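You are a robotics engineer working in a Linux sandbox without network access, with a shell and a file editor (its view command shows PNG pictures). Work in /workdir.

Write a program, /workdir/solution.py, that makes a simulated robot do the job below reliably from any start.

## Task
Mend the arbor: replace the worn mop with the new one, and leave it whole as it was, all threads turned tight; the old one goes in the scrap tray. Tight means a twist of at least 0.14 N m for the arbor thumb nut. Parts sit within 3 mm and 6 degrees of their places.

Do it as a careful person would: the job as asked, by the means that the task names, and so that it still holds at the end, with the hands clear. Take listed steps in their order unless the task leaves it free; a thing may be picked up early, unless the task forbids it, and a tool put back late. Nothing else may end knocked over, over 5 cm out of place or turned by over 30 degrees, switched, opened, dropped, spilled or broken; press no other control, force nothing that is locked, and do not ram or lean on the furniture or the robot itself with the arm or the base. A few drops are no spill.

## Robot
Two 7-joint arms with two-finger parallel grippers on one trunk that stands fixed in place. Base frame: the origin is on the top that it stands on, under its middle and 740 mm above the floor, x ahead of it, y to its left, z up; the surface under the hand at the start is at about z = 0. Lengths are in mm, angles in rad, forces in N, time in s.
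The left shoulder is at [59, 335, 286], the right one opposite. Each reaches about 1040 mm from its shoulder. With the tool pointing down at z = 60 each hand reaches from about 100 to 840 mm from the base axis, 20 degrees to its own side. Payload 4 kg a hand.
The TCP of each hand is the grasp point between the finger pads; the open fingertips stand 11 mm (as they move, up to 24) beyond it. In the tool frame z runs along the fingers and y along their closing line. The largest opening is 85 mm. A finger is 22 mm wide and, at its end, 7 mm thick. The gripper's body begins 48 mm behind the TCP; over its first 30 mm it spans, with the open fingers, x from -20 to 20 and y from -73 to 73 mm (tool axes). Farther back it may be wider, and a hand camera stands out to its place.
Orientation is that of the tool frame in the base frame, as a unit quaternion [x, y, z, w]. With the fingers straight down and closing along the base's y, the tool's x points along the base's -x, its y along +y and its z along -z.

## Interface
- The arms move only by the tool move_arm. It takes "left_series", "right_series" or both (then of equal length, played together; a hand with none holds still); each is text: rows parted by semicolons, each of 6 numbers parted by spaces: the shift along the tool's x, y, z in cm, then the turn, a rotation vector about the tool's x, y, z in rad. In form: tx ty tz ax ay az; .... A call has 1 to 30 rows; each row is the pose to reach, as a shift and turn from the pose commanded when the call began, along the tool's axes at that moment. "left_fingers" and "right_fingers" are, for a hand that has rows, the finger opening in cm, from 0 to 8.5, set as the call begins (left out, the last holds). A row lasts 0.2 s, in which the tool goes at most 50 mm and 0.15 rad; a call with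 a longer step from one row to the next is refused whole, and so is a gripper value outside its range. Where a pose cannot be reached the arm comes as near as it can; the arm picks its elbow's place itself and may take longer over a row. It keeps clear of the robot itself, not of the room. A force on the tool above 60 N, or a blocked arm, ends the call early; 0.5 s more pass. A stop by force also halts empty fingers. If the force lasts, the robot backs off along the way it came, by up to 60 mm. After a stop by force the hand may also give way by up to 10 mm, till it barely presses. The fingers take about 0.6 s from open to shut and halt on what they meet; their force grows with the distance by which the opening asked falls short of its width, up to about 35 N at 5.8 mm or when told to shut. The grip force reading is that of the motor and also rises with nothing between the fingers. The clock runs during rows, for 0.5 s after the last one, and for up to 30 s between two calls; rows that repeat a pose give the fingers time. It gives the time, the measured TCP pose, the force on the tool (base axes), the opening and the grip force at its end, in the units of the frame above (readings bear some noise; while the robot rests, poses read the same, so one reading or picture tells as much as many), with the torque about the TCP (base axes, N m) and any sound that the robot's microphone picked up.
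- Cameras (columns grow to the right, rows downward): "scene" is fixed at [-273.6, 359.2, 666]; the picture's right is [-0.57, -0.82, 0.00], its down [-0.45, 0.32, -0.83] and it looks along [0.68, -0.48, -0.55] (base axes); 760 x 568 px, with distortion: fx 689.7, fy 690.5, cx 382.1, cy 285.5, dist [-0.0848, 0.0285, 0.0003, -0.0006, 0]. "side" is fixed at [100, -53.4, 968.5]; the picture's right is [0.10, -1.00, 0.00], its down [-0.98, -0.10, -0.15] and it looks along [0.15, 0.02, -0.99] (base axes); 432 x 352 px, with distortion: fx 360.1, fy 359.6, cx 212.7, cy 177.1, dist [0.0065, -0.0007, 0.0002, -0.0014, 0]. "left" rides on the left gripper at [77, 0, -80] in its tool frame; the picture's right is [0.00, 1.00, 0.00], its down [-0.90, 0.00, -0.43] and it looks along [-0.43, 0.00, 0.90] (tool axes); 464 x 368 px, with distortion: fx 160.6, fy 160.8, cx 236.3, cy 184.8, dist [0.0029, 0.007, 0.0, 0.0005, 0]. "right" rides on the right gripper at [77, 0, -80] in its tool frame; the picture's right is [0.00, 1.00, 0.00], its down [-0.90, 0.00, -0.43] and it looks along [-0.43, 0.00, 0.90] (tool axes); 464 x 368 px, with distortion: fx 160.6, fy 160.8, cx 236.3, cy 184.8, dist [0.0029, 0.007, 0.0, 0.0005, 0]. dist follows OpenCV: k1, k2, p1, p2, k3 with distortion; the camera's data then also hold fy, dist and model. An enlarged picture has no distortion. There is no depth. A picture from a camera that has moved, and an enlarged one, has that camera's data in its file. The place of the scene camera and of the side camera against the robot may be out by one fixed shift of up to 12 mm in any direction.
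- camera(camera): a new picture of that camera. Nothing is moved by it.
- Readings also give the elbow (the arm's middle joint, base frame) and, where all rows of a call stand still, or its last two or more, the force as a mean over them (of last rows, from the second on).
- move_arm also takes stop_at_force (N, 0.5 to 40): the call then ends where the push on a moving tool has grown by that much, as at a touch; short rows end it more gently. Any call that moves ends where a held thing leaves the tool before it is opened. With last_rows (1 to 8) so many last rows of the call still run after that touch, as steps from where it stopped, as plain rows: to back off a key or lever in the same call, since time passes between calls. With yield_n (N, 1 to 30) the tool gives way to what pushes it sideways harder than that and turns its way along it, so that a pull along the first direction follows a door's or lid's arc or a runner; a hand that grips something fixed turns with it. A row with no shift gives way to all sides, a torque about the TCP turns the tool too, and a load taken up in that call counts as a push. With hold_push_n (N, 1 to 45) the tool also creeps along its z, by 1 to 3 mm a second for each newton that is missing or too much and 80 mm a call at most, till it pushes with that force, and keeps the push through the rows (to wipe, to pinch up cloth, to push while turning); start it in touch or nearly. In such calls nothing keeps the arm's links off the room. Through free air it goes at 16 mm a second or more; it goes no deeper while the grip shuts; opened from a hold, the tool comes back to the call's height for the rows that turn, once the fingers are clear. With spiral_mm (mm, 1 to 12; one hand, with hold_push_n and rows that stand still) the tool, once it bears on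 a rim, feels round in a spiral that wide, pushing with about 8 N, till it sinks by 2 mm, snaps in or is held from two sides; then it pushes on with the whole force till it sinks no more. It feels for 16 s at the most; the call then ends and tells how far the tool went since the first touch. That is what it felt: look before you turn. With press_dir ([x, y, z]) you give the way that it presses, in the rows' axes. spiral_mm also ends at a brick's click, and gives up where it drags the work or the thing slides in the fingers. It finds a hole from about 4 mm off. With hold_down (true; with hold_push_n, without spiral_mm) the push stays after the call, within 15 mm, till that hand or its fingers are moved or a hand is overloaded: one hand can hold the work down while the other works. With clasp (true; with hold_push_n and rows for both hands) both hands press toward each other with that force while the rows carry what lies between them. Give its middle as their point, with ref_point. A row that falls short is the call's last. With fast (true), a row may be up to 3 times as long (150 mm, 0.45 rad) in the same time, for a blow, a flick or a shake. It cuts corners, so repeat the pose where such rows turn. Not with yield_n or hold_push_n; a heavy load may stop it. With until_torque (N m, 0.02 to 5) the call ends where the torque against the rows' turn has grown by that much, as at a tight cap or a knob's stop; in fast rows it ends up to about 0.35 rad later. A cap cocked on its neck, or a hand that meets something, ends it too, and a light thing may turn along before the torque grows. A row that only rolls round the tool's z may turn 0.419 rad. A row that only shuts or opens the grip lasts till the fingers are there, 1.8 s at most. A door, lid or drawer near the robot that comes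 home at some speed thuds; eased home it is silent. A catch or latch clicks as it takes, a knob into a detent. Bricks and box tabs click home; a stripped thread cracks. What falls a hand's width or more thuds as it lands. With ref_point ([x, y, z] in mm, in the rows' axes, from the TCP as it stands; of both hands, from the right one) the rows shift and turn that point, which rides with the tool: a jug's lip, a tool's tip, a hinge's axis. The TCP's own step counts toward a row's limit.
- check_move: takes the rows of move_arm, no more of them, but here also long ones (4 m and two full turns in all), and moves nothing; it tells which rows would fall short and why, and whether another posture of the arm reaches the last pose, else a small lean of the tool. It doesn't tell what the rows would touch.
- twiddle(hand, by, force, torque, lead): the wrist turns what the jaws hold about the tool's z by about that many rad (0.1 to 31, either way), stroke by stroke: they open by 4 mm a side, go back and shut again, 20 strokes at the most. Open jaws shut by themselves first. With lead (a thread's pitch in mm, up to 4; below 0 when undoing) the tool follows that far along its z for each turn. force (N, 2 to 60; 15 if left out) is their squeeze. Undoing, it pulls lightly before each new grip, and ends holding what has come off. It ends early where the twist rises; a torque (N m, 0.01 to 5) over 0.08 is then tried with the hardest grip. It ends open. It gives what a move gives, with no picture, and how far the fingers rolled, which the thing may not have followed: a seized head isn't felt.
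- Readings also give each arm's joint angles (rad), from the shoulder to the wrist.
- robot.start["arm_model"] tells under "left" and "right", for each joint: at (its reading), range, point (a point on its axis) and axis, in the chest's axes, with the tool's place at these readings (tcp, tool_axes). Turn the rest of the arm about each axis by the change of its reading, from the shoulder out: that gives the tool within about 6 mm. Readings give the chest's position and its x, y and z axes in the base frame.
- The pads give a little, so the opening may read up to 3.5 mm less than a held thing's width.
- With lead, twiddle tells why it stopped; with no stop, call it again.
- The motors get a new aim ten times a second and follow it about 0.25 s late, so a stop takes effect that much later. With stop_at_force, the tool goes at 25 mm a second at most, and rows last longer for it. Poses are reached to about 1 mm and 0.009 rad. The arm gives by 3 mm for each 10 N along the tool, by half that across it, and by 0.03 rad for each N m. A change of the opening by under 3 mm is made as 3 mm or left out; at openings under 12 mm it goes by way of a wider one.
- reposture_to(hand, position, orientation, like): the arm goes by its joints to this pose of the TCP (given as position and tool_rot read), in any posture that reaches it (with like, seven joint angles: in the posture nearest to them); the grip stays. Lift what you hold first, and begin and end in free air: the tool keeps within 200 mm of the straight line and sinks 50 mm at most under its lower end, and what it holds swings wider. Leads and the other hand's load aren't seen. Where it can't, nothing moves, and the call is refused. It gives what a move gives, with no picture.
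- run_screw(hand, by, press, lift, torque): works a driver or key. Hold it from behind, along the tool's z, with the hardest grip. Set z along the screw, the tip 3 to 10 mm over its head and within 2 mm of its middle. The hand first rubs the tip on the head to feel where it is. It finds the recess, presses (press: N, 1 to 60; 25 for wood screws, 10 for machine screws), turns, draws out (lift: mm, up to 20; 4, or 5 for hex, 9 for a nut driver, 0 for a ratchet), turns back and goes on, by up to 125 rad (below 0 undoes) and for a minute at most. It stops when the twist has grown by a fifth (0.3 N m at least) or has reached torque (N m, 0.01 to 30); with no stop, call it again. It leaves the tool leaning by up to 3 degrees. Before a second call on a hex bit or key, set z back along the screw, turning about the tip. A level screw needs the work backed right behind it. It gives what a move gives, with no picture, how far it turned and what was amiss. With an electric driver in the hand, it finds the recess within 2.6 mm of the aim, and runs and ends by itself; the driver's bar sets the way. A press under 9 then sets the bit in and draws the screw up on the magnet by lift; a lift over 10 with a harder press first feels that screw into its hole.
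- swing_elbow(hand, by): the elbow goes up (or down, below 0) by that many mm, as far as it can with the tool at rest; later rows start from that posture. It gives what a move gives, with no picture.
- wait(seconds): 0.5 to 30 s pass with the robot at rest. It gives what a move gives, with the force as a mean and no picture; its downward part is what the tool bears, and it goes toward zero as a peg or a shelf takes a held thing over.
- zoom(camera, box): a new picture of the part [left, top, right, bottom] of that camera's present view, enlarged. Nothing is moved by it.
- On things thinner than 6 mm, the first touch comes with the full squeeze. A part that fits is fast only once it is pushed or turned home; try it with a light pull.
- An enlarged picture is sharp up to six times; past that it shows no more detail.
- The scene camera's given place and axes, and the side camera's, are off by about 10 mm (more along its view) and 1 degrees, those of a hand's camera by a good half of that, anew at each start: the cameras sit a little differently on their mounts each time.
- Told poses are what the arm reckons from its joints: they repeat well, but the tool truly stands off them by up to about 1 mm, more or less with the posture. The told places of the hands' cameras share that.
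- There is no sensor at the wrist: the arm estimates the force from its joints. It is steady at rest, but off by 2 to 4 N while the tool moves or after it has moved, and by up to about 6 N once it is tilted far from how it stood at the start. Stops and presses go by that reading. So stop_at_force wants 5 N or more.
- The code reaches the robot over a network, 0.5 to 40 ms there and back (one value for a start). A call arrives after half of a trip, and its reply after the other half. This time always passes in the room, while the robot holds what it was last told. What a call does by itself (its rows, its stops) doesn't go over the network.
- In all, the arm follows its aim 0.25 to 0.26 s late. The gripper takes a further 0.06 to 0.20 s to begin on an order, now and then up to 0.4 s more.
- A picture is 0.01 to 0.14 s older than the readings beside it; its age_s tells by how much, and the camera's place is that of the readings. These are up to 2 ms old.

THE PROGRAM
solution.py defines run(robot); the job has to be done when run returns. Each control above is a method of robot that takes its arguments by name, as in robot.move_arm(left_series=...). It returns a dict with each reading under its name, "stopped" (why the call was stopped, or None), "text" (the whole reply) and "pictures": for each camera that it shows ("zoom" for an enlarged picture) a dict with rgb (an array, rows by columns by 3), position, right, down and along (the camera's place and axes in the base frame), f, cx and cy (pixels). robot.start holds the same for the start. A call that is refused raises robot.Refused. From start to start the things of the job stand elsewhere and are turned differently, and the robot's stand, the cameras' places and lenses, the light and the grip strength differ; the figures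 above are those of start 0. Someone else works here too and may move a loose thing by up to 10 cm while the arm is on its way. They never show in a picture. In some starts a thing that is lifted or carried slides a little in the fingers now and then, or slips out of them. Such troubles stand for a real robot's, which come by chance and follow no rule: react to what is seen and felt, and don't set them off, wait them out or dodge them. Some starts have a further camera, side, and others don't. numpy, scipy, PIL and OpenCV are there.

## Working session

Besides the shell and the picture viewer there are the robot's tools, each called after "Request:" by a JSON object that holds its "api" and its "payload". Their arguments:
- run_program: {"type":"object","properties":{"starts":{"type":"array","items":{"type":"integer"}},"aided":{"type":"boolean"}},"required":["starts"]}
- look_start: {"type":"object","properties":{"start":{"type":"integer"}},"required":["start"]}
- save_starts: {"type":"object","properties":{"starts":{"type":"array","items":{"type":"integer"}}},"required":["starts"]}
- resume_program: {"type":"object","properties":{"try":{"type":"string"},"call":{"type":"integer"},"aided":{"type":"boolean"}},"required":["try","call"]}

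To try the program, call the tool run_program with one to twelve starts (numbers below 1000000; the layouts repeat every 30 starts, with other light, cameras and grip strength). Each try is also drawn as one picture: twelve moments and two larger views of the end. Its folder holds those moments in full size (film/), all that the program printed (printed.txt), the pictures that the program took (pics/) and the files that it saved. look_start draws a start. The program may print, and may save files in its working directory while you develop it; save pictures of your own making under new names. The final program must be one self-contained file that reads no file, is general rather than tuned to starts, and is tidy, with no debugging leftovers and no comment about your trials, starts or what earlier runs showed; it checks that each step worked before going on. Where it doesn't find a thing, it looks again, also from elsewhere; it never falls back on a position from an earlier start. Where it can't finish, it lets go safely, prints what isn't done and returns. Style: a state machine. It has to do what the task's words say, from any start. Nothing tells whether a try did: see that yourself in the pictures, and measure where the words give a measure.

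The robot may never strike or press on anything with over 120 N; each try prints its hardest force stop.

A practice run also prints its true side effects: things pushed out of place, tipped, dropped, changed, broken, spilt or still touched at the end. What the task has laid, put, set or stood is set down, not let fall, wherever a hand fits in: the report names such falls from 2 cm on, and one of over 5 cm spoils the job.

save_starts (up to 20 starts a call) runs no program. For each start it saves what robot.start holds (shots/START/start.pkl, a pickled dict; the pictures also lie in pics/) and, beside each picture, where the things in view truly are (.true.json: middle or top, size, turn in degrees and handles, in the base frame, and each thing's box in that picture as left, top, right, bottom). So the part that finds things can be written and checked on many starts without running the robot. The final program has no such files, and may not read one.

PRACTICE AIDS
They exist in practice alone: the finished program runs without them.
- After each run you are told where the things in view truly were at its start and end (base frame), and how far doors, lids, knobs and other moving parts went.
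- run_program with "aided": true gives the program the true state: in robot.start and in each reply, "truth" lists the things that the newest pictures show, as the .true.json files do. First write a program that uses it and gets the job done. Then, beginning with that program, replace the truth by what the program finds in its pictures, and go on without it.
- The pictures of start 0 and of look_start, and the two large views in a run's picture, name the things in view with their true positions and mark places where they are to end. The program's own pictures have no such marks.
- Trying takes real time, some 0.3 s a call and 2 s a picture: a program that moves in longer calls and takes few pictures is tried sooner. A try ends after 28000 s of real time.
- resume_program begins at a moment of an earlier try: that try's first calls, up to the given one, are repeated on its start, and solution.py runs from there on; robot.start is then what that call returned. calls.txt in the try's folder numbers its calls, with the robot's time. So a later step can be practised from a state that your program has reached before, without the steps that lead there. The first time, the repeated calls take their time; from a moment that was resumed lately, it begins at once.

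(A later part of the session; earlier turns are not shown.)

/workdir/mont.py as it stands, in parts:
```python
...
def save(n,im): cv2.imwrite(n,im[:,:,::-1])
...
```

Request:
{"api": "run_program", "payload": {"starts": [424,425,426,427,428,429,430,431,432,433,434,435], "aided": false}}

```text
start 424: the program ran to its end; ended at 634 s after 365 calls; force stops 0; side effects: none; picture: runs/044_start424/film.png
truly, at the start (base frame, mm): polishing arbor middle [220.0, 61.0, 70.0], turned -91.0 degrees; felt wheel middle [220.0, 61.0, 72.0], turned -91.0 degrees; new mop middle [298.0, 247.0, 17.0], turned 78.0 degrees; arbor flange middle [220.0, 61.0, 108.0], turned -91.0 degrees; arbor collar middle [220.0, 61.0, 120.0], turned -91.0 degrees; arbor thumb nut middle [220.0, 61.0, 136.0], turned -91.0 degrees; worn mop middle [220.0, 61.0, 97.0], turned -91.0 degrees; scrap top [267.0, -143.0, 4.0], turned -99.0 degrees; arbor leaflet middle [533.0, 62.0, 133.0], turned -101.0 degrees; scrap tray middle [267.0, -143.0, 14.0], turned -99.0 degrees; mop peg board middle [240.0, 310.0, 10.0], turned -90.0 degrees
truly, at the end (base frame, mm): polishing arbor middle [220.0, 61.0, 70.0], turned -91.0 degrees; felt wheel middle [220.0, 61.0, 72.0], turned -91.0 degrees; new mop middle [219.0, 61.0, 97.0], turned 120.0 degrees; arbor flange middle [220.0, 61.0, 108.0], turned -91.0 degrees; arbor collar middle [220.0, 61.0, 120.0], turned -96.0 degrees; arbor thumb nut middle [220.0, 61.0, 136.0], turned 25.0 degrees; worn mop middle [267.0, -144.0, 11.0], turned -134.0 degrees; scrap top [267.0, -143.0, 4.0], turned -99.0 degrees; duster middle [268.0, 599.0, 23.0], its own corners [[304.0, 623.0, 1.0], [247.0, 682.0, 1.0], [290.0, 688.0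, 28.0], [219.0, 519.0, 1.0]], 18% lying open; arbor leaflet middle [533.0, 62.0, 133.0], turned -101.0 degrees; scrap tray middle [267.0, -143.0, 14.0], turned -99.0 degrees; mop peg board middle [240.0, 310.0, 10.0], turned -90.0 degrees
The arbor is mended and the worn mop lies in the scrap tray.

start 425: the program ran to its end; ended at 606 s after 333 calls; force stops 0; side effects: none; picture: runs/044_start425/film.png
truly, at the start (base frame, mm): polishing arbor middle [264.0, 17.0, 70.0], turned -78.0 degrees; arbor flange middle [264.0, 17.0, 62.0], turned -78.0 degrees; felt wheel middle [264.0, 17.0, 72.0], turned -78.0 degrees; brass spacer middle [264.0, 17.0, 84.0], turned -78.0 degrees; new mop middle [423.0, 179.0, 7.0], turned 38.0 degrees; arbor flange middle [264.0, 17.0, 108.0], turned -78.0 degrees; arbor collar middle [264.0, 17.0, 120.0], turned -78.0 degrees; arbor thumb nut middle [264.0, 17.0, 136.0], turned -78.0 degrees; worn mop middle [264.0, 17.0, 97.0], turned -78.0 degrees; scrap top [310.0, -150.0, 4.0], turned -90.0 degrees; scrap tray middle [310.0, -150.0, 14.0], turned -90.0 degrees; arbor leaflet middle [612.0, 56.0, 133.0], turned -91.0 degrees; mop peg board middle [241.0, 297.0, 10.0], turned -100.0 degrees
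truly, at the end (base frame, mm): polishing arbor middle [264.0, 17.0, 70.0], turned -78.0 degrees; arbor flange middle [265.0, 17.0, 62.0], turned -78.0 degrees; felt wheel middle [265.0, 17.0, 72.0], turned -78.0 degrees; brass spacer middle [265.0, 17.0, 84.0], turned -78.0 degrees; new mop middle [264.0, 17.0, 97.0], turned 73.0 degrees; arbor flange middle [264.0, 17.0, 108.0], turned -78.0 degrees; arbor collar middle [264.0, 17.0, 120.0], turned -78.0 degrees; arbor thumb nut middle [264.0, 17.0, 136.0], turned 38.0 degrees; worn mop middle [310.0, -150.0, 11.0], turned -112.0 degrees; scrap top [310.0, -150.0, 4.0], turned -90.0 degrees; duster middle [318.0, 550.0, 23.0], its own corners [[354.0, 573.0, 1.0], [297.0, 632.0, 1.0], [340.0, 638.0, 28.0], [269.0, 469.0, 1.0]], 18% lying open; scrap tray middle [310.0, -150.0, 14.0], turned -90.0 degrees; arbor leaflet middle [612.0, 56.0, 133.0], turned -91.0 degrees; mop peg board middle [241.0, 297.0, 10.0], turned -100.0 degrees
The arbor is mended and the worn mop lies in the scrap tray.

start 426: the program ran to its end; ended at 636 s after 356 calls; force stops 0; side effects: none; picture: runs/044_start426/film.png
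truly, at the start (base frame, mm): polishing arbor middle [246.0, -4.0, 70.0], turned -94.0 degrees; felt wheel middle [246.0, -4.0, 72.0], turned -94.0 degrees; new mop middle [335.0, 182.0, 12.0], turned 96.0 degrees; arbor flange middle [246.0, -4.0, 108.0], turned -94.0 degrees; arbor collar middle [246.0, -4.0, 120.0], turned -94.0 degrees; arbor thumb nut middle [246.0, -4.0, 136.0], turned -94.0 degrees; worn mop middle [246.0, -4.0, 97.0], turned -94.0 degrees; scrap top [265.0, -163.0, 4.0], turned -87.0 degrees; arbor leaflet middle [572.0, -88.0, 133.0], turned -90.0 degrees; scrap tray middle [265.0, -163.0, 14.0], turned -87.0 degrees; mop peg board middle [232.0, 233.0, 10.0], turned -89.0 degrees
truly, at the end (base frame, mm): polishing arbor middle [246.0, -4.0, 70.0], turned -94.0 degrees; felt wheel middle [246.0, -4.0, 72.0], turned -94.0 degrees; new mop middle [247.0, -4.0, 97.0], turned 132.0 degrees; arbor flange middle [247.0, -3.0, 108.0], turned -98.0 degrees; arbor collar middle [246.0, -4.0, 120.0], turned -94.0 degrees; arbor thumb nut middle [246.0, -4.0, 136.0], turned 25.0 degrees; worn mop middle [266.0, -163.0, 11.0], turned -134.0 degrees; scrap top [265.0, -163.0, 4.0], turned -87.0 degrees; duster middle [268.0, 499.0, 23.0], its own corners [[304.0, 523.0, 1.0], [247.0, 582.0, 1.0], [290.0, 588.0, 28.0], [219.0, 419.0, 1.0]], 18% lying open; scrap tray middle [265.0, -163.0, 14.0], turned -87.0 degrees; arbor leaflet middle [572.0, -88.0, 133.0], turned -90.0 degrees; mop peg board middle [232.0, 233.0, 10.0], turned -89.0 degrees
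new mop: it leaned when it was gripped
The arbor is mended and the worn mop lies in the scrap tray.

start 427: the program ran to its end; ended at 775 s after 425 calls; force stops 0; side effects: none; picture: runs/044_start427/film.png
truly, at the start (base frame, mm): polishing arbor middle [208.0, 18.0, 70.0], turned -58.0 degrees; felt wheel middle [208.0, 18.0, 72.0], turned -58.0 degrees; new mop middle [330.0, 189.0, 13.0], turned 138.0 degrees; arbor flange middle [208.0, 18.0, 108.0], turned -58.0 degrees; arbor collar middle [208.0, 18.0, 120.0], turned -58.0 degrees; arbor thumb nut middle [208.0, 18.0, 136.0], turned -58.0 degrees; worn mop middle [208.0, 18.0, 97.0], turned -58.0 degrees; scrap top [270.0, -175.0, 4.0], turned -92.0 degrees; arbor leaflet middle [541.0, 129.0, 133.0], turned -96.0 degrees; scrap tray middle [270.0, -175.0, 14.0], turned -92.0 degrees; mop peg board middle [227.0, 282.0, 10.0], turned -87.0 degrees
truly, at the end (base frame, mm): polishing arbor middle [208.0, 18.0, 70.0], turned -58.0 degrees; felt wheel middle [208.0, 18.0, 72.0], turned -58.0 degrees; new mop middle [207.0, 18.0, 97.0], turned 177.0 degrees; arbor flange middle [208.0, 18.0, 108.0], turned -60.0 degrees; arbor collar middle [208.0, 18.0, 120.0], turned -58.0 degrees; arbor thumb nut middle [208.0, 18.0, 136.0], turned 55.0 degrees; worn mop middle [253.0, -147.0, 11.0], turned -101.0 degrees; scrap top [267.0, -173.0, 4.0], turned -93.0 degrees; duster middle [268.0, 550.0, 23.0], its own corners [[304.0, 573.0, 1.0], [247.0, 632.0, 1.0], [290.0, 638.0, 28.0], [219.0, 469.0, 1.0]], 18% lying open; arbor leaflet middle [541.0, 129.0, 133.0], turned -96.0 degrees; scrap tray middle [267.0, -173.0, 14.0], turned -93.0 degrees; mop peg board middle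 [227.0, 282.0, 10.0], turned -87.0 degrees
new mop: it leaned when it was gripped
worn mop: it does not show in the tray
worn mop: the fingers did not get round it
worn mop: the fingers did not get round it
worn mop: the fingers did not get round it
worn mop: the fingers did not get round it
worn mop: the fingers did not get round it
worn mop: the fingers did not get round it
worn mop: the fingers did not get round it
Not done: the worn mop is not in the scrap tray.

start 428: the program ran to its end; ended at 636 s after 361 calls; force stops 0; side effects: none; picture: runs/044_start428/film.png
truly, at the start (base frame, mm): polishing arbor middle [367.0, -90.0, 70.0], turned -58.0 degrees; felt wheel middle [367.0, -90.0, 72.0], turned -58.0 degrees; new mop middle [347.0, 138.0, 17.0], turned 13.0 degrees; arbor flange middle [367.0, -90.0, 108.0], turned -58.0 degrees; arbor collar middle [367.0, -90.0, 120.0], turned -58.0 degrees; arbor thumb nut middle [367.0, -90.0, 136.0], turned -58.0 degrees; worn mop middle [367.0, -90.0, 97.0], turned -58.0 degrees; scrap top [317.0, -270.0, 4.0], turned -87.0 degrees; scrap tray middle [317.0, -270.0, 14.0], turned -87.0 degrees; mop peg board middle [278.0, 176.0, 10.0], turned -89.0 degrees; arbor leaflet middle [605.0, -19.0, 133.0], turned -94.0 degrees; stamping block middle [650.0, -570.0, 15.0], turned -82.0 degrees
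truly, at the end (base frame, mm): polishing arbor middle [367.0, -90.0, 70.0], turned -58.0 degrees; felt wheel middle [367.0, -90.0, 72.0], turned -58.0 degrees; new mop middle [367.0, -90.0, 97.0], turned 34.0 degrees; arbor flange middle [367.0, -90.0, 108.0], turned -61.0 degrees; arbor collar middle [367.0, -89.0, 120.0], turned -53.0 degrees; arbor thumb nut middle [367.0, -90.0, 136.0], turned 56.0 degrees; worn mop middle [318.0, -270.0, 11.0], turned -83.0 degrees; scrap top [317.0, -270.0, 4.0], turned -87.0 degrees; mop peg board middle [278.0, 176.0, 10.0], turned -89.0 degrees; duster middle [318.0, 449.0, 23.0], its own corners [[354.0, 473.0, 1.0], [297.0, 532.0, 1.0], [340.0, 538.0, 28.0], [269.0, 369.0, 1.0]], 18% lying open; arbor leaflet middle [605.0, -19.0, 133.0], turned -94.0 degrees; scrap tray middle [317.0, -270.0, 14.0], turned -87.0 degrees
collar: not where it was
The arbor is mended and the worn mop lies in the scrap tray.

start 429: the program ran to its end; ended at 662 s after 366 calls; force stops 0; side effects: none; picture: runs/044_start429/film.png
truly, at the start (base frame, mm): polishing arbor middle [228.0, -32.0, 70.0], turned -105.0 degrees; arbor flange middle [228.0, -32.0, 62.0], turned -105.0 degrees; felt wheel middle [228.0, -32.0, 72.0], turned -105.0 degrees; brass spacer middle [228.0, -32.0, 84.0], turned -105.0 degrees; new mop middle [340.0, 169.0, 13.0], turned -73.0 degrees; arbor flange middle [228.0, -32.0, 108.0], turned -105.0 degrees; arbor collar middle [228.0, -32.0, 120.0], turned -105.0 degrees; arbor thumb nut middle [228.0, -32.0, 136.0], turned -105.0 degrees; worn mop middle [228.0, -32.0, 97.0], turned -105.0 degrees; scrap top [264.0, -214.0, 4.0], turned -96.0 degrees; arbor leaflet middle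 [538.0, -28.0, 133.0], turned -80.0 degrees; scrap tray middle [264.0, -214.0, 14.0], turned -96.0 degrees; mop peg board middle [240.0, 210.0, 10.0], turned -90.0 degrees; stamping block middle [600.0, -520.0, 15.0], turned -82.0 degrees
truly, at the end (base frame, mm): polishing arbor middle [228.0, -32.0, 70.0], turned -105.0 degrees; arbor flange middle [228.0, -32.0, 62.0], turned -105.0 degrees; felt wheel middle [228.0, -32.0, 72.0], turned -105.0 degrees; brass spacer middle [228.0, -32.0, 84.0], turned -105.0 degrees; new mop middle [228.0, -32.0, 97.0], turned -38.0 degrees; arbor flange middle [229.0, -32.0, 108.0], turned -105.0 degrees; arbor collar middle [228.0, -32.0, 120.0], turned -105.0 degrees; arbor thumb nut middle [228.0, -32.0, 136.0], turned 8.0 degrees; worn mop middle [266.0, -214.0, 11.0], turned -140.0 degrees; scrap top [264.0, -214.0, 4.0], turned -96.0 degrees; duster middle [268.0, 500.0, 23.0], its own corners [[304.0, 523.0, 1.0], [247.0, 582.0, 1.0], [290.0, 588.0, 28.0], [219.0, 419.0, 1.0]], 18% lying open; arbor leaflet middle [538.0, -28.0, 133.0], turned -80.0 degrees; mop peg board middle [240.0, 210.0, 10.0], turned -90.0 degrees; scrap tray middle [264.0, -214.0, 14.0], turned -96.0 degrees
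new mop: it leaned when it was gripped
The arbor is mended and the worn mop lies in the scrap tray.

start 430: the program ran to its end; ended at 593 s after 342 calls; force stops 0; side effects: none; picture: runs/044_start430/film.png
truly, at the start (base frame, mm): polishing arbor middle [362.0, -22.0, 70.0], turned -121.0 degrees; felt wheel middle [362.0, -22.0, 72.0], turned -121.0 degrees; new mop middle [304.0, 196.0, 17.0], turned 61.0 degrees; arbor flange middle [362.0, -22.0, 108.0], turned -121.0 degrees; arbor collar middle [362.0, -22.0, 120.0], turned -121.0 degrees; arbor thumb nut middle [362.0, -22.0, 136.0], turned -121.0 degrees; worn mop middle [362.0, -22.0, 97.0], turned -121.0 degrees; scrap top [319.0, -195.0, 4.0], turned -96.0 degrees; arbor leaflet middle [572.0, -28.0, 133.0], turned -92.0 degrees; scrap tray middle [319.0, -195.0, 14.0], turned -96.0 degrees; mop peg board middle [281.0, 231.0, 10.0], turned -98.0 degrees; stamping block middle [650.0, -520.0, 15.0], turned -82.0 degrees
truly, at the end (base frame, mm): polishing arbor middle [362.0, -22.0, 70.0], turned -121.0 degrees; felt wheel middle [362.0, -22.0, 72.0], turned -121.0 degrees; new mop middle [362.0, -22.0, 97.0], turned 81.0 degrees; arbor flange middle [362.0, -22.0, 108.0], turned -120.0 degrees; arbor collar middle [362.0, -22.0, 120.0], turned -122.0 degrees; arbor thumb nut middle [362.0, -22.0, 136.0], turned -8.0 degrees; worn mop middle [322.0, -195.0, 11.0], turned -142.0 degrees; scrap top [319.0, -195.0, 4.0], turned -96.0 degrees; duster middle [318.0, 499.0, 23.0], its own corners [[354.0, 523.0, 1.0], [297.0, 582.0, 1.0], [340.0, 588.0, 28.0], [269.0, 419.0, 1.0]], 18% lying open; arbor leaflet middle [572.0, -28.0, 133.0], turned -92.0 degrees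; mop peg board middle [281.0, 231.0, 10.0], turned -98.0 degrees; scrap tray middle [319.0, -195.0, 14.0], turned -96.0 degrees
The arbor is mended and the worn mop lies in the scrap tray.

start 431: the program ran to its end; ended at 630 s after 364 calls; force stops 0; side effects: none; picture: runs/044_start431/film.png
truly, at the start (base frame, mm): polishing arbor middle [316.0, -27.0, 70.0], turned -79.0 degrees; felt wheel middle [316.0, -27.0, 72.0], turned -79.0 degrees; new mop middle [301.0, 250.0, 17.0], turned -124.0 degrees; arbor flange middle [316.0, -27.0, 108.0], turned -79.0 degrees; arbor collar middle [316.0, -27.0, 120.0], turned -79.0 degrees; arbor thumb nut middle [316.0, -27.0, 136.0], turned -79.0 degrees; worn mop middle [316.0, -27.0, 97.0], turned -79.0 degrees; scrap top [262.0, -248.0, 4.0], turned -95.0 degrees; arbor leaflet middle [517.0, -126.0, 133.0], turned -96.0 degrees; mop peg board middle [229.0, 238.0, 10.0], turned -81.0 degrees; scrap tray middle [262.0, -248.0, 14.0], turned -95.0 degrees
truly, at the end (base frame, mm): polishing arbor middle [316.0, -27.0, 70.0], turned -79.0 degrees; felt wheel middle [316.0, -27.0, 72.0], turned -79.0 degrees; new mop middle [316.0, -26.0, 97.0], turned -99.0 degrees; arbor flange middle [316.0, -27.0, 108.0], turned -83.0 degrees; arbor collar middle [316.0, -27.0, 120.0], turned -80.0 degrees; arbor thumb nut middle [316.0, -27.0, 136.0], turned 41.0 degrees; worn mop middle [263.0, -248.0, 11.0], turned -106.0 degrees; scrap top [262.0, -248.0, 4.0], turned -95.0 degrees; duster middle [268.0, 500.0, 23.0], its own corners [[304.0, 523.0, 1.0], [247.0, 582.0, 1.0], [290.0, 588.0, 28.0], [219.0, 419.0, 1.0]], 18% lying open; arbor leaflet middle [517.0, -126.0, 133.0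], turned -96.0 degrees; mop peg board middle [229.0, 238.0, 10.0], turned -81.0 degrees; scrap tray middle [262.0, -248.0, 14.0], turned -95.0 degrees
The arbor is mended and the worn mop lies in the scrap tray.

start 432: the program ran to its end; ended at 596 s after 333 calls; force stops 0; side effects: none; picture: runs/044_start432/film.png
truly, at the start (base frame, mm): polishing arbor middle [196.0, -45.0, 70.0], turned -102.0 degrees; felt wheel middle [196.0, -45.0, 72.0], turned -102.0 degrees; new mop middle [253.0, 209.0, 17.0], turned -80.0 degrees; arbor flange middle [196.0, -45.0, 108.0], turned -102.0 degrees; arbor collar middle [196.0, -45.0, 120.0], turned -102.0 degrees; arbor thumb nut middle [196.0, -45.0, 136.0], turned -102.0 degrees; worn mop middle [196.0, -45.0, 97.0], turned -102.0 degrees; scrap top [263.0, -210.0, 4.0], turned -73.0 degrees; arbor leaflet middle [524.0, -152.0, 133.0], turned -104.0 degrees; scrap tray middle [263.0, -210.0, 14.0], turned -73.0 degrees; mop peg board middle [241.0, 225.0, 10.0], turned -81.0 degrees
truly, at the end (base frame, mm): polishing arbor middle [196.0, -45.0, 70.0], turned -102.0 degrees; felt wheel middle [196.0, -45.0, 72.0], turned -102.0 degrees; new mop middle [196.0, -45.0, 97.0], turned -41.0 degrees; arbor flange middle [196.0, -44.0, 108.0], turned -101.0 degrees; arbor collar middle [196.0, -45.0, 120.0], turned -102.0 degrees; arbor thumb nut middle [196.0, -45.0, 136.0], turned 12.0 degrees; worn mop middle [263.0, -210.0, 11.0], turned -141.0 degrees; scrap top [263.0, -210.0, 4.0], turned -73.0 degrees; duster middle [268.0, 500.0, 23.0], its own corners [[304.0, 523.0, 1.0], [247.0, 582.0, 1.0], [290.0, 588.0, 28.0], [219.0, 419.0, 1.0]], 18% lying open; arbor leaflet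 middle [524.0, -152.0, 133.0], turned -104.0 degrees; mop peg board middle [241.0, 225.0, 10.0], turned -81.0 degrees; scrap tray middle [263.0, -210.0, 14.0], turned -73.0 degrees
The arbor is mended and the worn mop lies in the scrap tray.

start 433: the program ran to its end; ended at 630 s after 365 calls; force stops 0; side effects: none; picture: runs/044_start433/film.png
truly, at the start (base frame, mm): polishing arbor middle [233.0, -59.0, 70.0], turned -91.0 degrees; felt wheel middle [233.0, -59.0, 72.0], turned -91.0 degrees; new mop middle [353.0, 116.0, 17.0], turned 50.0 degrees; arbor flange middle [233.0, -59.0, 108.0], turned -91.0 degrees; arbor collar middle [233.0, -59.0, 120.0], turned -91.0 degrees; arbor thumb nut middle [233.0, -59.0, 136.0], turned -91.0 degrees; worn mop middle [233.0, -59.0, 97.0], turned -91.0 degrees; scrap top [315.0, -206.0, 4.0], turned -98.0 degrees; arbor leaflet middle [575.0, -155.0, 133.0], turned -82.0 degrees; mop peg board middle [289.0, 173.0, 10.0], turned -91.0 degrees; scrap tray middle [315.0, -206.0, 14.0], turned -98.0 degrees; stamping block middle [650.0, -570.0, 15.0], turned -82.0 degrees
truly, at the end (base frame, mm): polishing arbor middle [233.0, -59.0, 70.0], turned -91.0 degrees; felt wheel middle [233.0, -59.0, 72.0], turned -91.0 degrees; new mop middle [233.0, -60.0, 97.0], turned 82.0 degrees; arbor flange middle [233.0, -59.0, 108.0], turned -91.0 degrees; arbor collar middle [234.0, -59.0, 120.0], turned -91.0 degrees; arbor thumb nut middle [233.0, -59.0, 136.0], turned 21.0 degrees; worn mop middle [315.0, -207.0, 11.0], turned -124.0 degrees; scrap top [315.0, -206.0, 4.0], turned -98.0 degrees; mop peg board middle [289.0, 173.0, 10.0], turned -91.0 degrees; duster middle [318.0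, 449.0, 23.0], its own corners [[354.0, 473.0, 1.0], [297.0, 532.0, 1.0], [340.0, 538.0, 28.0], [269.0, 369.0, 1.0]], 18% lying open; scrap tray middle [315.0, -206.0, 14.0], turned -98.0 degrees; arbor leaflet middle [575.0, -155.0, 133.0], turned -82.0 degrees
The arbor is mended and the worn mop lies in the scrap tray.

start 434: the program ran to its end; ended at 618 s after 352 calls; force stops 0; side effects: none; picture: runs/044_start434/film.png
truly, at the start (base frame, mm): polishing arbor middle [287.0, -32.0, 70.0], turned -63.0 degrees; arbor flange middle [287.0, -32.0, 62.0], turned -63.0 degrees; felt wheel middle [287.0, -32.0, 72.0], turned -63.0 degrees; brass spacer middle [287.0, -32.0, 84.0], turned -63.0 degrees; new mop middle [342.0, 183.0, 12.0], turned -137.0 degrees; arbor flange middle [287.0, -32.0, 108.0], turned -63.0 degrees; arbor collar middle [287.0, -32.0, 120.0], turned -63.0 degrees; arbor thumb nut middle [287.0, -32.0, 136.0], turned -63.0 degrees; worn mop middle [287.0, -32.0, 97.0], turned -63.0 degrees; scrap top [268.0, -186.0, 4.0], turned -89.0 degrees; arbor leaflet middle [556.0, 24.0, 133.0], turned -90.0 degrees; mop peg board middle [241.0, 229.0, 10.0], turned -90.0 degrees; scrap tray middle [268.0, -186.0, 14.0], turned -89.0 degrees
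truly, at the end (base frame, mm): polishing arbor middle [287.0, -32.0, 70.0], turned -63.0 degrees; arbor flange middle [287.0, -32.0, 62.0], turned -63.0 degrees; felt wheel middle [287.0, -32.0, 72.0], turned -63.0 degrees; brass spacer middle [287.0, -32.0, 84.0], turned -63.0 degrees; new mop middle [287.0, -32.0, 97.0], turned -107.0 degrees; arbor flange middle [287.0, -31.0, 108.0], turned -62.0 degrees; arbor collar middle [287.0, -31.0, 120.0], turned -58.0 degrees; arbor thumb nut middle [287.0, -32.0, 136.0], turned 43.0 degrees; worn mop middle [269.0, -187.0, 11.0], turned -91.0 degrees; scrap top [268.0, -186.0, 4.0], turned -89.0 degrees; duster middle [268.0, 500.0, 23.0], its own corners [[304.0, 523.0, 1.0], [247.0, 582.0, 1.0], [290.0, 588.0, 28.0], [219.0, 419.0, 1.0]], 18% lying open; arbor leaflet middle [556.0, 24.0, 133.0], turned -90.0 degrees; mop peg board middle [241.0, 229.0, 10.0], turned -90.0 degrees; scrap tray middle [268.0, -186.0, 14.0], turned -89.0 degrees
new mop: it leaned when it was gripped
The arbor is mended and the worn mop lies in the scrap tray.

start 435: the program ran to its end; ended at 637 s after 357 calls; force stops 0; side effects: none; picture: runs/044_start435/film.png
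truly, at the start (base frame, mm): polishing arbor middle [178.0, -46.0, 70.0], turned -74.0 degrees; felt wheel middle [178.0, -46.0, 72.0], turned -74.0 degrees; new mop middle [361.0, 248.0, 17.0], turned 87.0 degrees; arbor flange middle [178.0, -46.0, 108.0], turned -74.0 degrees; arbor collar middle [178.0, -46.0, 120.0], turned -74.0 degrees; arbor thumb nut middle [178.0, -46.0, 136.0], turned -74.0 degrees; worn mop middle [178.0, -46.0, 97.0], turned -74.0 degrees; scrap top [313.0, -236.0, 4.0], turned -75.0 degrees; scrap tray middle [313.0, -236.0, 14.0], turned -75.0 degrees; arbor leaflet middle [594.0, -44.0, 133.0], turned -94.0 degrees; mop peg board middle [292.0, 239.0, 10.0], turned -84.0 degrees; stamping block middle [650.0, -520.0, 15.0], turned -82.0 degrees
truly, at the end (base frame, mm): polishing arbor middle [178.0, -46.0, 70.0], turned -74.0 degrees; felt wheel middle [178.0, -46.0, 72.0], turned -74.0 degrees; new mop middle [178.0, -46.0, 97.0], turned 130.0 degrees; arbor flange middle [179.0, -46.0, 108.0], turned -69.0 degrees; arbor collar middle [179.0, -46.0, 120.0], turned -73.0 degrees; arbor thumb nut middle [178.0, -46.0, 136.0], turned 27.0 degrees; worn mop middle [314.0, -236.0, 11.0], turned -115.0 degrees; scrap top [313.0, -236.0, 4.0], turned -75.0 degrees; duster middle [318.0, 500.0, 23.0], its own corners [[354.0, 523.0, 1.0], [297.0, 582.0, 1.0], [340.0, 588.0, 28.0], [269.0, 419.0, 1.0]], 18% lying open; mop peg board middle [292.0, 239.0, 10.0], turned -84.0 degrees; arbor leaflet middle [594.0, -44.0, 133.0], turned -94.0 degrees; scrap tray middle [313.0, -236.0, 14.0], turned -75.0 degrees
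thumb nut: it slipped out
The arbor is mended and the worn mop lies in the scrap tray.
```

View /workdir/runs/044_start427/film.png

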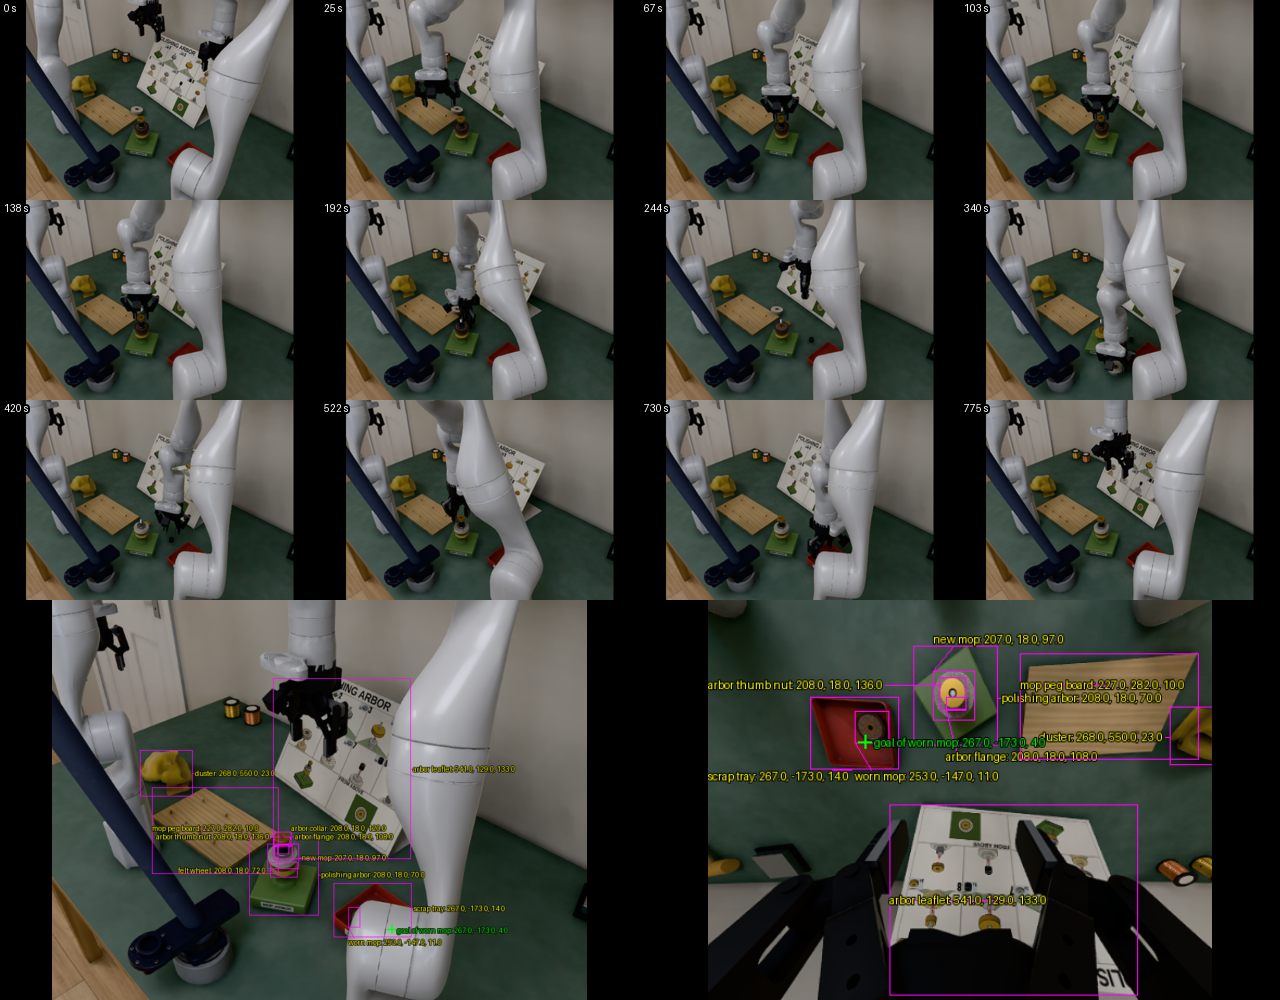

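```bash
cd /workdir && ls runs/044_start427/pics | tr '\n' ' '; echo; grep -n "def approach" -A32 solution.py; grep -n "def search" -A50 solution.py | sed -n '/def search(self/,$p' | head -70; grep -n "def scrap" -A22 solution.py; grep -n "def plan" -A28 solution.py
```

```text
000_left.json 000_left.png 000_right.json 000_right.png 000_scene.json 000_scene.png 000_side.json 000_side.png 009_zoom.json 009_zoom.png 011_zoom.json 011_zoom.png 012_zoom.json 012_zoom.png 015_zoom.json 015_zoom.png 018_zoom.json 018_zoom.png 021_zoom.json 021_zoom.png 024_zoom.json 024_zoom.png 028_zoom.json 028_zoom.png 031_zoom.json 031_zoom.png 035_zoom.json 035_zoom.png 039_zoom.json 039_zoom.png 043_zoom.json 043_zoom.png 044_zoom.json 044_zoom.png 047_zoom.json 047_zoom.png 127_zoom.json 127_zoom.png 131_zoom.json 131_zoom.png 148_zoom.json 148_zoom.png 153_zoom.json 153_zoom.png 170_zoom.json 170_zoom.png 174_zoom.json 174_zoom.png 185_zoom.json 185_zoom.png 186_zoom.json 186_zoom.png 195_zoom.json 195_zoom.png 199_zoom.json 199_zoom.png 200_zoom.json 200_zoom.png 201_zoom.json 201_zoom.png 206_zoom.json 206_zoom.png 208_zoom.json 208_zoom.png 225_zoom.json 225_zoom.png 227_zoom.json 227_zoom.png 238_zoom.json 238_zoom.png 239_zoom.json 239_zoom.png 240_zoom.json 240_zoom.png 249_zoom.json 249_zoom.png 255_zoom.json 255_zoom.png 266_zoom.json 266_zoom.png 267_zoom.json 267_zoom.png 268_zoom.json 268_zoom.png 277_zoom.json 277_zoom.png 283_zoom.json 283_zoom.png 293_zoom.json 293_zoom.png 294_zoom.json 294_zoom.png 295_zoom.json 295_zoom.png 305_zoom.json 305_zoom.png 310_zoom.json 310_zoom.png 321_zoom.json 321_zoom.png 322_zoom.json 322_zoom.png 323_zoom.json 323_zoom.png 391_zoom.json 391_zoom.png 395_zoom.json 395_zoom.png 396_zoom.json 396_zoom.png 400_zoom.json 400_zoom.png 406_zoom.json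 406_zoom.png 410_zoom.json 410_zoom.png 411_zoom.json 411_zoom.png 412_zoom.json 412_zoom.png 413_zoom.json 413_zoom.png 417_zoom.json 417_zoom.png 419_zoom.json 419_zoom.png 428_zoom.json 428_zoom.png 433_zoom.json 433_zoom.png 441_zoom.json 441_zoom.png 450_zoom.json 450_zoom.png 458_zoom.json 458_zoom.png 466_zoom.json 466_zoom.png 
1037:    def approach(self, fit):
1038-        """Bring the open hand over a loose part that is thought to lie so, turned so that it can be gripped."""
1039-        arm, part = self.arm, self.part
1040-        yaw, other_side_tried = self.grip_for(fit, arm.yaw if distance(arm.aim, fit.top) < 40 else 0.0).yaw, False
1041-        for _ in range(5):
1042-            middle = middle_of(part, fit)
1043-            normal = reach_normal(middle, self.arbor)
1044-            if not self.travel(middle + OVER_PART * normal, yaw, normal, part.opening):
1045-                return False
1046-            seen = self.sight_loose(middle)
1047-            if seen is None and other_side_tried:
1048-                return False
1049-            if seen is None:
1050-                other_side = yaw + math.copysign(2.3, np.mean(yaw_range(middle)) - yaw)
1051-                yaw, other_side_tried = self.grip_for(fit, other_side).yaw, True
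1052-                continue
1053-            fit, yaw = seen, self.grip_for(seen, arm.yaw).yaw
1054-            if distance(middle_of(part, fit), middle) < 6 and abs(yaw - arm.yaw) < 0.3:
1055-                self.lying[part] = fit
1056-                return True
1057-        return False
1058-
1059-    def guesses(self, table):
1060-        """How the loose part may lie: where its outline shows; on a later round also where only its colour does."""
1061-        part, leaflet = self.part, self.table.leaflet_foot()
1062-        hidden = [at(table.behind(at(self.arbor, z)), 30) for z in (70, 100, 130)] + self.other_loose_parts()
1063-        hidden += [(x, y, radius + 30) for x, y, radius, _ in ROBOT_FEET] + [(x + 45, y, 60) for x, y, _ in leaflet]
1064-        outlined, coloured = [], []
1065-        for spot in table.blots(part):
1066-            if any(distance(spot, other) < other[2] for other in hidden):
1067-                continue
1068-            fit, view = self.sight(part, spot - part.height / 2 * UP, GOOD_FIT)
1069-            if fit is not None:
1078:    def search(self):
1079-        """Look over the whole table, then behind the stack from all sides, then from the table's ends."""
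1080-        round_arbor = [(at(self.arbor, TRAVEL + 30), self.arbor_yaw() - turn) for turn in (0.5, 2.6, 4.7)]
1081-        self.table = table = self.map_from(OVERVIEW)
1082-        for pose in [None, *round_arbor, *zip(SURVEY_POSES[1:])]:
1083-            if pose is not None:
1084-                table = self.map_from(*pose)
1085-            if any(self.approach(guess) for guess in self.guesses(table)):
1086-                return State.PLAN
1087-        return self.retry(State.SEARCH, "not in sight")
1088-
1089-    def grasp(self):
1090-        arm, part = self.arm, self.part
1091-        if part in self.stack:
1092-            fit = Fit(at(self.arbor, self.underside(part) + part.height), UP, 1.0)
1093-            place, yaw, normal = gripping_pose(part, fit, arm.yaw, self.arbor)
1094-        else:
1095-            fit = self.lying[part]
1096-            place, yaw, normal = self.grip_for(fit, arm.yaw)
1097-        above = place + normal * (arm.aim[2] - place[2]) / normal[2]
1098-        arm.move(above, yaw, normal)
1099-        arm.move(place + 12 * normal, step=5, stop_at_force=8) and arm.move(place, step=2, stop_at_force=7)
1100-        if np.linalg.norm(arm.position - place) < 3:
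1101-            arm.move(place, rest=1)
1102-            arm.grip(0)
1103-            if self.grips_part():
1104-                self.hold = Fit(arm.axes.T @ (fit.top - arm.position) * [1, 0, 1],
1105-                                unit(arm.axes.T @ fit.axis * [1, 0, 1]), 1.0)
1106-                self.taken_square = lean(fit.axis) < 1
1107-                if part is NUT and part in self.stack:
1108-                    return State.UNSCREW if WORN_MOP in self.stack else State.THREAD_ON
1109-                return State.LIFT
1110-            arm.grip(part.opening)
1111-        arm.move(above, step=10)
1112-        self.shunned.append(yaw)
1113-        return self.retry(State.LOCATE, "the fingers did not get round it")
1114-
1115-    def nut_comes_free(self):
1116-        """Pull lightly: a nut that is off its thread follows the hand."""
1117-        arm, start = self.arm, self.arm.aim
1118-        before = arm.position[2]
1119-        arm.move(start + 4.5 * UP, step=1.5)
1120-        if arm.position[2] - before > 2.5 and self.grips_part():
1121-            return True
1122-        arm.move(start)
1123-        return False
1124-
1125-    def regrip_nut(self, yaw):
1126-        arm = self.arm
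1127-        arm.grip(NUT.opening)
1128-        arm.roll(yaw - arm.yaw, rest=1)
1000:    def plan(self):
1001-        if self.holding:
1002-            if abs(skew_of(self.part, self.hold.axis)) > 0.07:
1003-                return State.STAND_UP
1004-            if not self.belongs_next(self.part):
1005-                return State.SET_DOWN
1006-            return State.FIT_ON if self.taken_square else self.retry(State.SET_DOWN, "it leaned when it was gripped")
1007-        if tuple(self.stack) != NEW_STACK[:len(self.stack)]:
1008-            part = self.stack[-1]
1009-        elif not self.scrapped:
1010-            part = WORN_MOP
1011-        elif tuple(self.stack) != NEW_STACK:
1012-            part = NEW_STACK[len(self.stack)]
1013-        elif not self.tight:
1014-            part = NUT
1015-        else:
1016-            return State.INSPECT
1017-        if part is not self.part:
1018-            self.part, self.shunned, self.pegs = part, [], []
1019-        return State.LOCATE
1020-
1021-    def belongs_next(self, part):
1022-        return (*self.stack, part) == NEW_STACK[:len(self.stack) + 1]
1023-
1024-    # ------------------------------------------------------------ states: taking a part
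1025-
1026-    def locate(self):
1027-        part = self.part
1028-        if part in self.stack:
```

```bash
cd /workdir && python - <<'E'
from PIL import Image, ImageDraw
ns=[195,199,200,201,391,395,396,400,406,410,417,419]
W,H=400,317
im=Image.new('RGB',(W*4,H*3))
for i,n in enumerate(ns):
    p=Image.open(f'runs/044_start427/pics/{n:03d}_zoom.png').convert('RGB').resize((W,H))
    ImageDraw.Draw(p).text((5,5),str(n),fill='yellow'); im.paste(p,(i%4*W,i//4*H))
im.save('pics/m427.png')
E
grep -n "def set_down" -A32 solution.py; grep -n "def sight(" -A30 solution.py; grep -n "def sight_loose" -A22 solution.py; grep -n "def tray" -A16 solution.py;  sed -n 1026,1036p solution.py
```

```text
1211:    def set_down(self):
1212-        part = self.part
1213-        spots, cost = self.free_spots(50)
1214-        spot = self.find_tray() if part is WORN_MOP else spots[cost.argmin()]
1215-        if spot is None:
1216-            return self.retry(State.SET_DOWN, "the tray is not in sight")
1217-        if not self.lay(self.lay_for(spot)):
1218-            return self.retry(State.SET_DOWN, "its place is taken")
1219-        fit = self.sight_loose(spot + part.height / 2 * UP)
1220-        if fit is None:
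1221-            return State.LOST
1222-        self.lying[part] = fit
1223-        self.scrapped |= part is WORN_MOP
1224-        return State.PLAN
1225-
1226-    def stand_up(self):
1227-        """Lay a part that sits askew in the fingers with a leaning hand; a nut upside down takes two goes."""
1228-        part, tall = self.part, self.things_for_hand()
1229-        spots, costs = self.free_spots(70)
1230-        choices = []
1231-        for yaw in np.arange(-7, 2, 0.25):
1232-            offset, _, normal = laying_pose(part, self.hold, np.zeros(3), yaw, self.arbor)
1233-            axes = tool_axes(yaw, normal)
1234-            choices += [(costs[i] + 4 * strain(spots[i] + offset, axes, tall), i, yaw)
1235-                        for i in np.flatnonzero(costs < costs.min() + 35)[::5]
1236-                        if yaw_range(spots[i])[0] + 0.5 < yaw < yaw_range(spots[i])[1] - 0.5]
1237-        _, i, yaw = min(choices)
1238-        pose = laying_pose(part, self.hold, spots[i], yaw, self.arbor)
1239-        if not self.lay(pose):
1240-            return self.retry(State.STAND_UP, "there is no room to stand it up")
1241-        self.rise()
1242-        axis = tool_axes(yaw, pose.normal) @ self.hold.axis
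1243-        axis = unit(at(axis, 0)) if 60 < lean(axis) < 120 else UP
906:    def sight(self, part, middle, least, anyhow=True, ground=None):
907-        """The part as seen close to `middle`, or None; with the picture."""
908-        view = self.arm.look(middle, part.radius + 16)
909-        fit = fit_part(view, part, middle, least, anyhow, ground)
910-        return fit, view
911-
912-    def sight_loose(self, middle):
913-        """The loose part in work, put exactly on its level if it rests on one, or None."""
914-        part = self.part
915-        fit, view = self.sight(part, middle, GOOD_FIT, ground=max(0.0, middle[2] - part.radius))
916-        if fit is None:
917-            return None
918-        middle = middle_of(part, fit)
919-        seen = middle[2] - SEEN_HIGH
920-        known = min(np.array(LEVELS) + resting_height(part, fit.axis), key=lambda z: abs(z - seen))
921-        on_level = abs(known - seen) < (6 if abs(fit.axis[2]) < 0.1 else 2.5)
922-        fit = fit._replace(top=fit.top - middle + view.shifted(middle, known if on_level else seen))
923-        if part.radius > 20:
924-            self.pegs += find_pegs(view, part, fit)
925-        return fit
926-
927-    def sight_stack(self):
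928-        """Look whether the uppermost part is on the spindle, and note where the arbor stands."""
929-        part = self.stack[-1]
930-        fit, view = self.sight(part, at(self.arbor, self.underside(part) + part.height / 2), FAIR_FIT, anyhow=False)
931-        if fit is None:
932-            return False
933-        rise = fit.top[2] - SEEN_HIGH - part.seat - part.height
934-        if not -3.5 < rise < 3.5 + THREAD_LENGTH * (part is NUT):
935-            return False
936-        if part is NUT:
912:    def sight_loose(self, middle):
913-        """The loose part in work, put exactly on its level if it rests on one, or None."""
914-        part = self.part
915-        fit, view = self.sight(part, middle, GOOD_FIT, ground=max(0.0, middle[2] - part.radius))
916-        if fit is None:
917-            return None
918-        middle = middle_of(part, fit)
919-        seen = middle[2] - SEEN_HIGH
920-        known = min(np.array(LEVELS) + resting_height(part, fit.axis), key=lambda z: abs(z - seen))
921-        on_level = abs(known - seen) < (6 if abs(fit.axis[2]) < 0.1 else 2.5)
922-        fit = fit._replace(top=fit.top - middle + view.shifted(middle, known if on_level else seen))
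923-        if part.radius > 20:
924-            self.pegs += find_pegs(view, part, fit)
925-        return fit
926-
927-    def sight_stack(self):
928-        """Look whether the uppermost part is on the spindle, and note where the arbor stands."""
929-        part = self.stack[-1]
930-        fit, view = self.sight(part, at(self.arbor, self.underside(part) + part.height / 2), FAIR_FIT, anyhow=False)
931-        if fit is None:
932-            return False
933-        rise = fit.top[2] - SEEN_HIGH - part.seat - part.height
934-        if not -3.5 < rise < 3.5 + THREAD_LENGTH * (part is NUT):
633:    def tray_corners(self):
634-        """The corners of the red tray's rim, if all of it shows."""
635-        solid = (self.share(self.red, 6) > 0.5).astype(np.uint8)
636-        count, labels, stats, _ = cv2.connectedComponentsWithStats(solid)
637-        if count < 2:
638-            return []
639-        cells = np.argwhere(labels == 1 + stats[1:, cv2.CC_STAT_AREA].argmax())
640-        middle, size, turn = cv2.minAreaRect(cells.astype(np.float32))
641-        if min(size) * self.CELL < 110:
642-            return []
643-        rim = (middle, (0.95 * size[0], 0.95 * size[1]), turn)      # its walls make it look larger
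644-        return [self.point(corner, 0.75 * TRAY_RIM) for corner in cv2.boxPoints(rim)]
645-
646:    def tray(self):
647-        corners = self.tray_corners()
648-        return np.mean(corners, 0) if corners else None
649-
650:    def tray_posts(self):
651-        """The x and y of posts all round the tray's rim."""
652-        corners = self.tray_corners()
653-        return [post[:2] for a, b in zip(corners, corners[1:] + corners[:1]) for post in np.linspace(a, b, 12)]
654-
655-    def leaflet_foot(self):
656-        """Points along the foot of the white leaflet that stands at the back."""
657-        white = (self.share(self.coloured_like[NEW_MOP] & self.seen, 8) > 0.4).astype(np.uint8)
658-        count, labels, stats, _ = cv2.connectedComponentsWithStats(white)
659-        wide = [label for label in range(1, count) if stats[label, cv2.CC_STAT_WIDTH] * self.CELL > 90]
660-        sheet = np.isin(labels, wide)[:, ::10]
661-        sheet[:int((330 - self.CORNER[0]) / self.CELL)] = False
662-        return [self.point((rows.argmax(), 10 * i), 0.0) for i, rows in enumerate(sheet.T) if rows.any()]
663-
664-    def free_spots(self):
665-        """Places on the bare table, each with its distance from anything else."""
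666-        bare = cv2.medianBlur(self.bare.astype(np.uint8), 3)
    def locate(self):
        part = self.part
        if part in self.stack:
            self.travel(at(self.arbor, OVER_ARBOR), self.arbor_yaw(), opening=part.opening)
            return State.GRASP if self.sight_stack() else self.retry(State.FIND_ARBOR, "not where it was")
        if part not in self.lying:
            return State.SEARCH
        if not self.approach(self.lying.pop(part)):
            return self.retry(State.SEARCH, "not where it was")
        return State.GRASP
```

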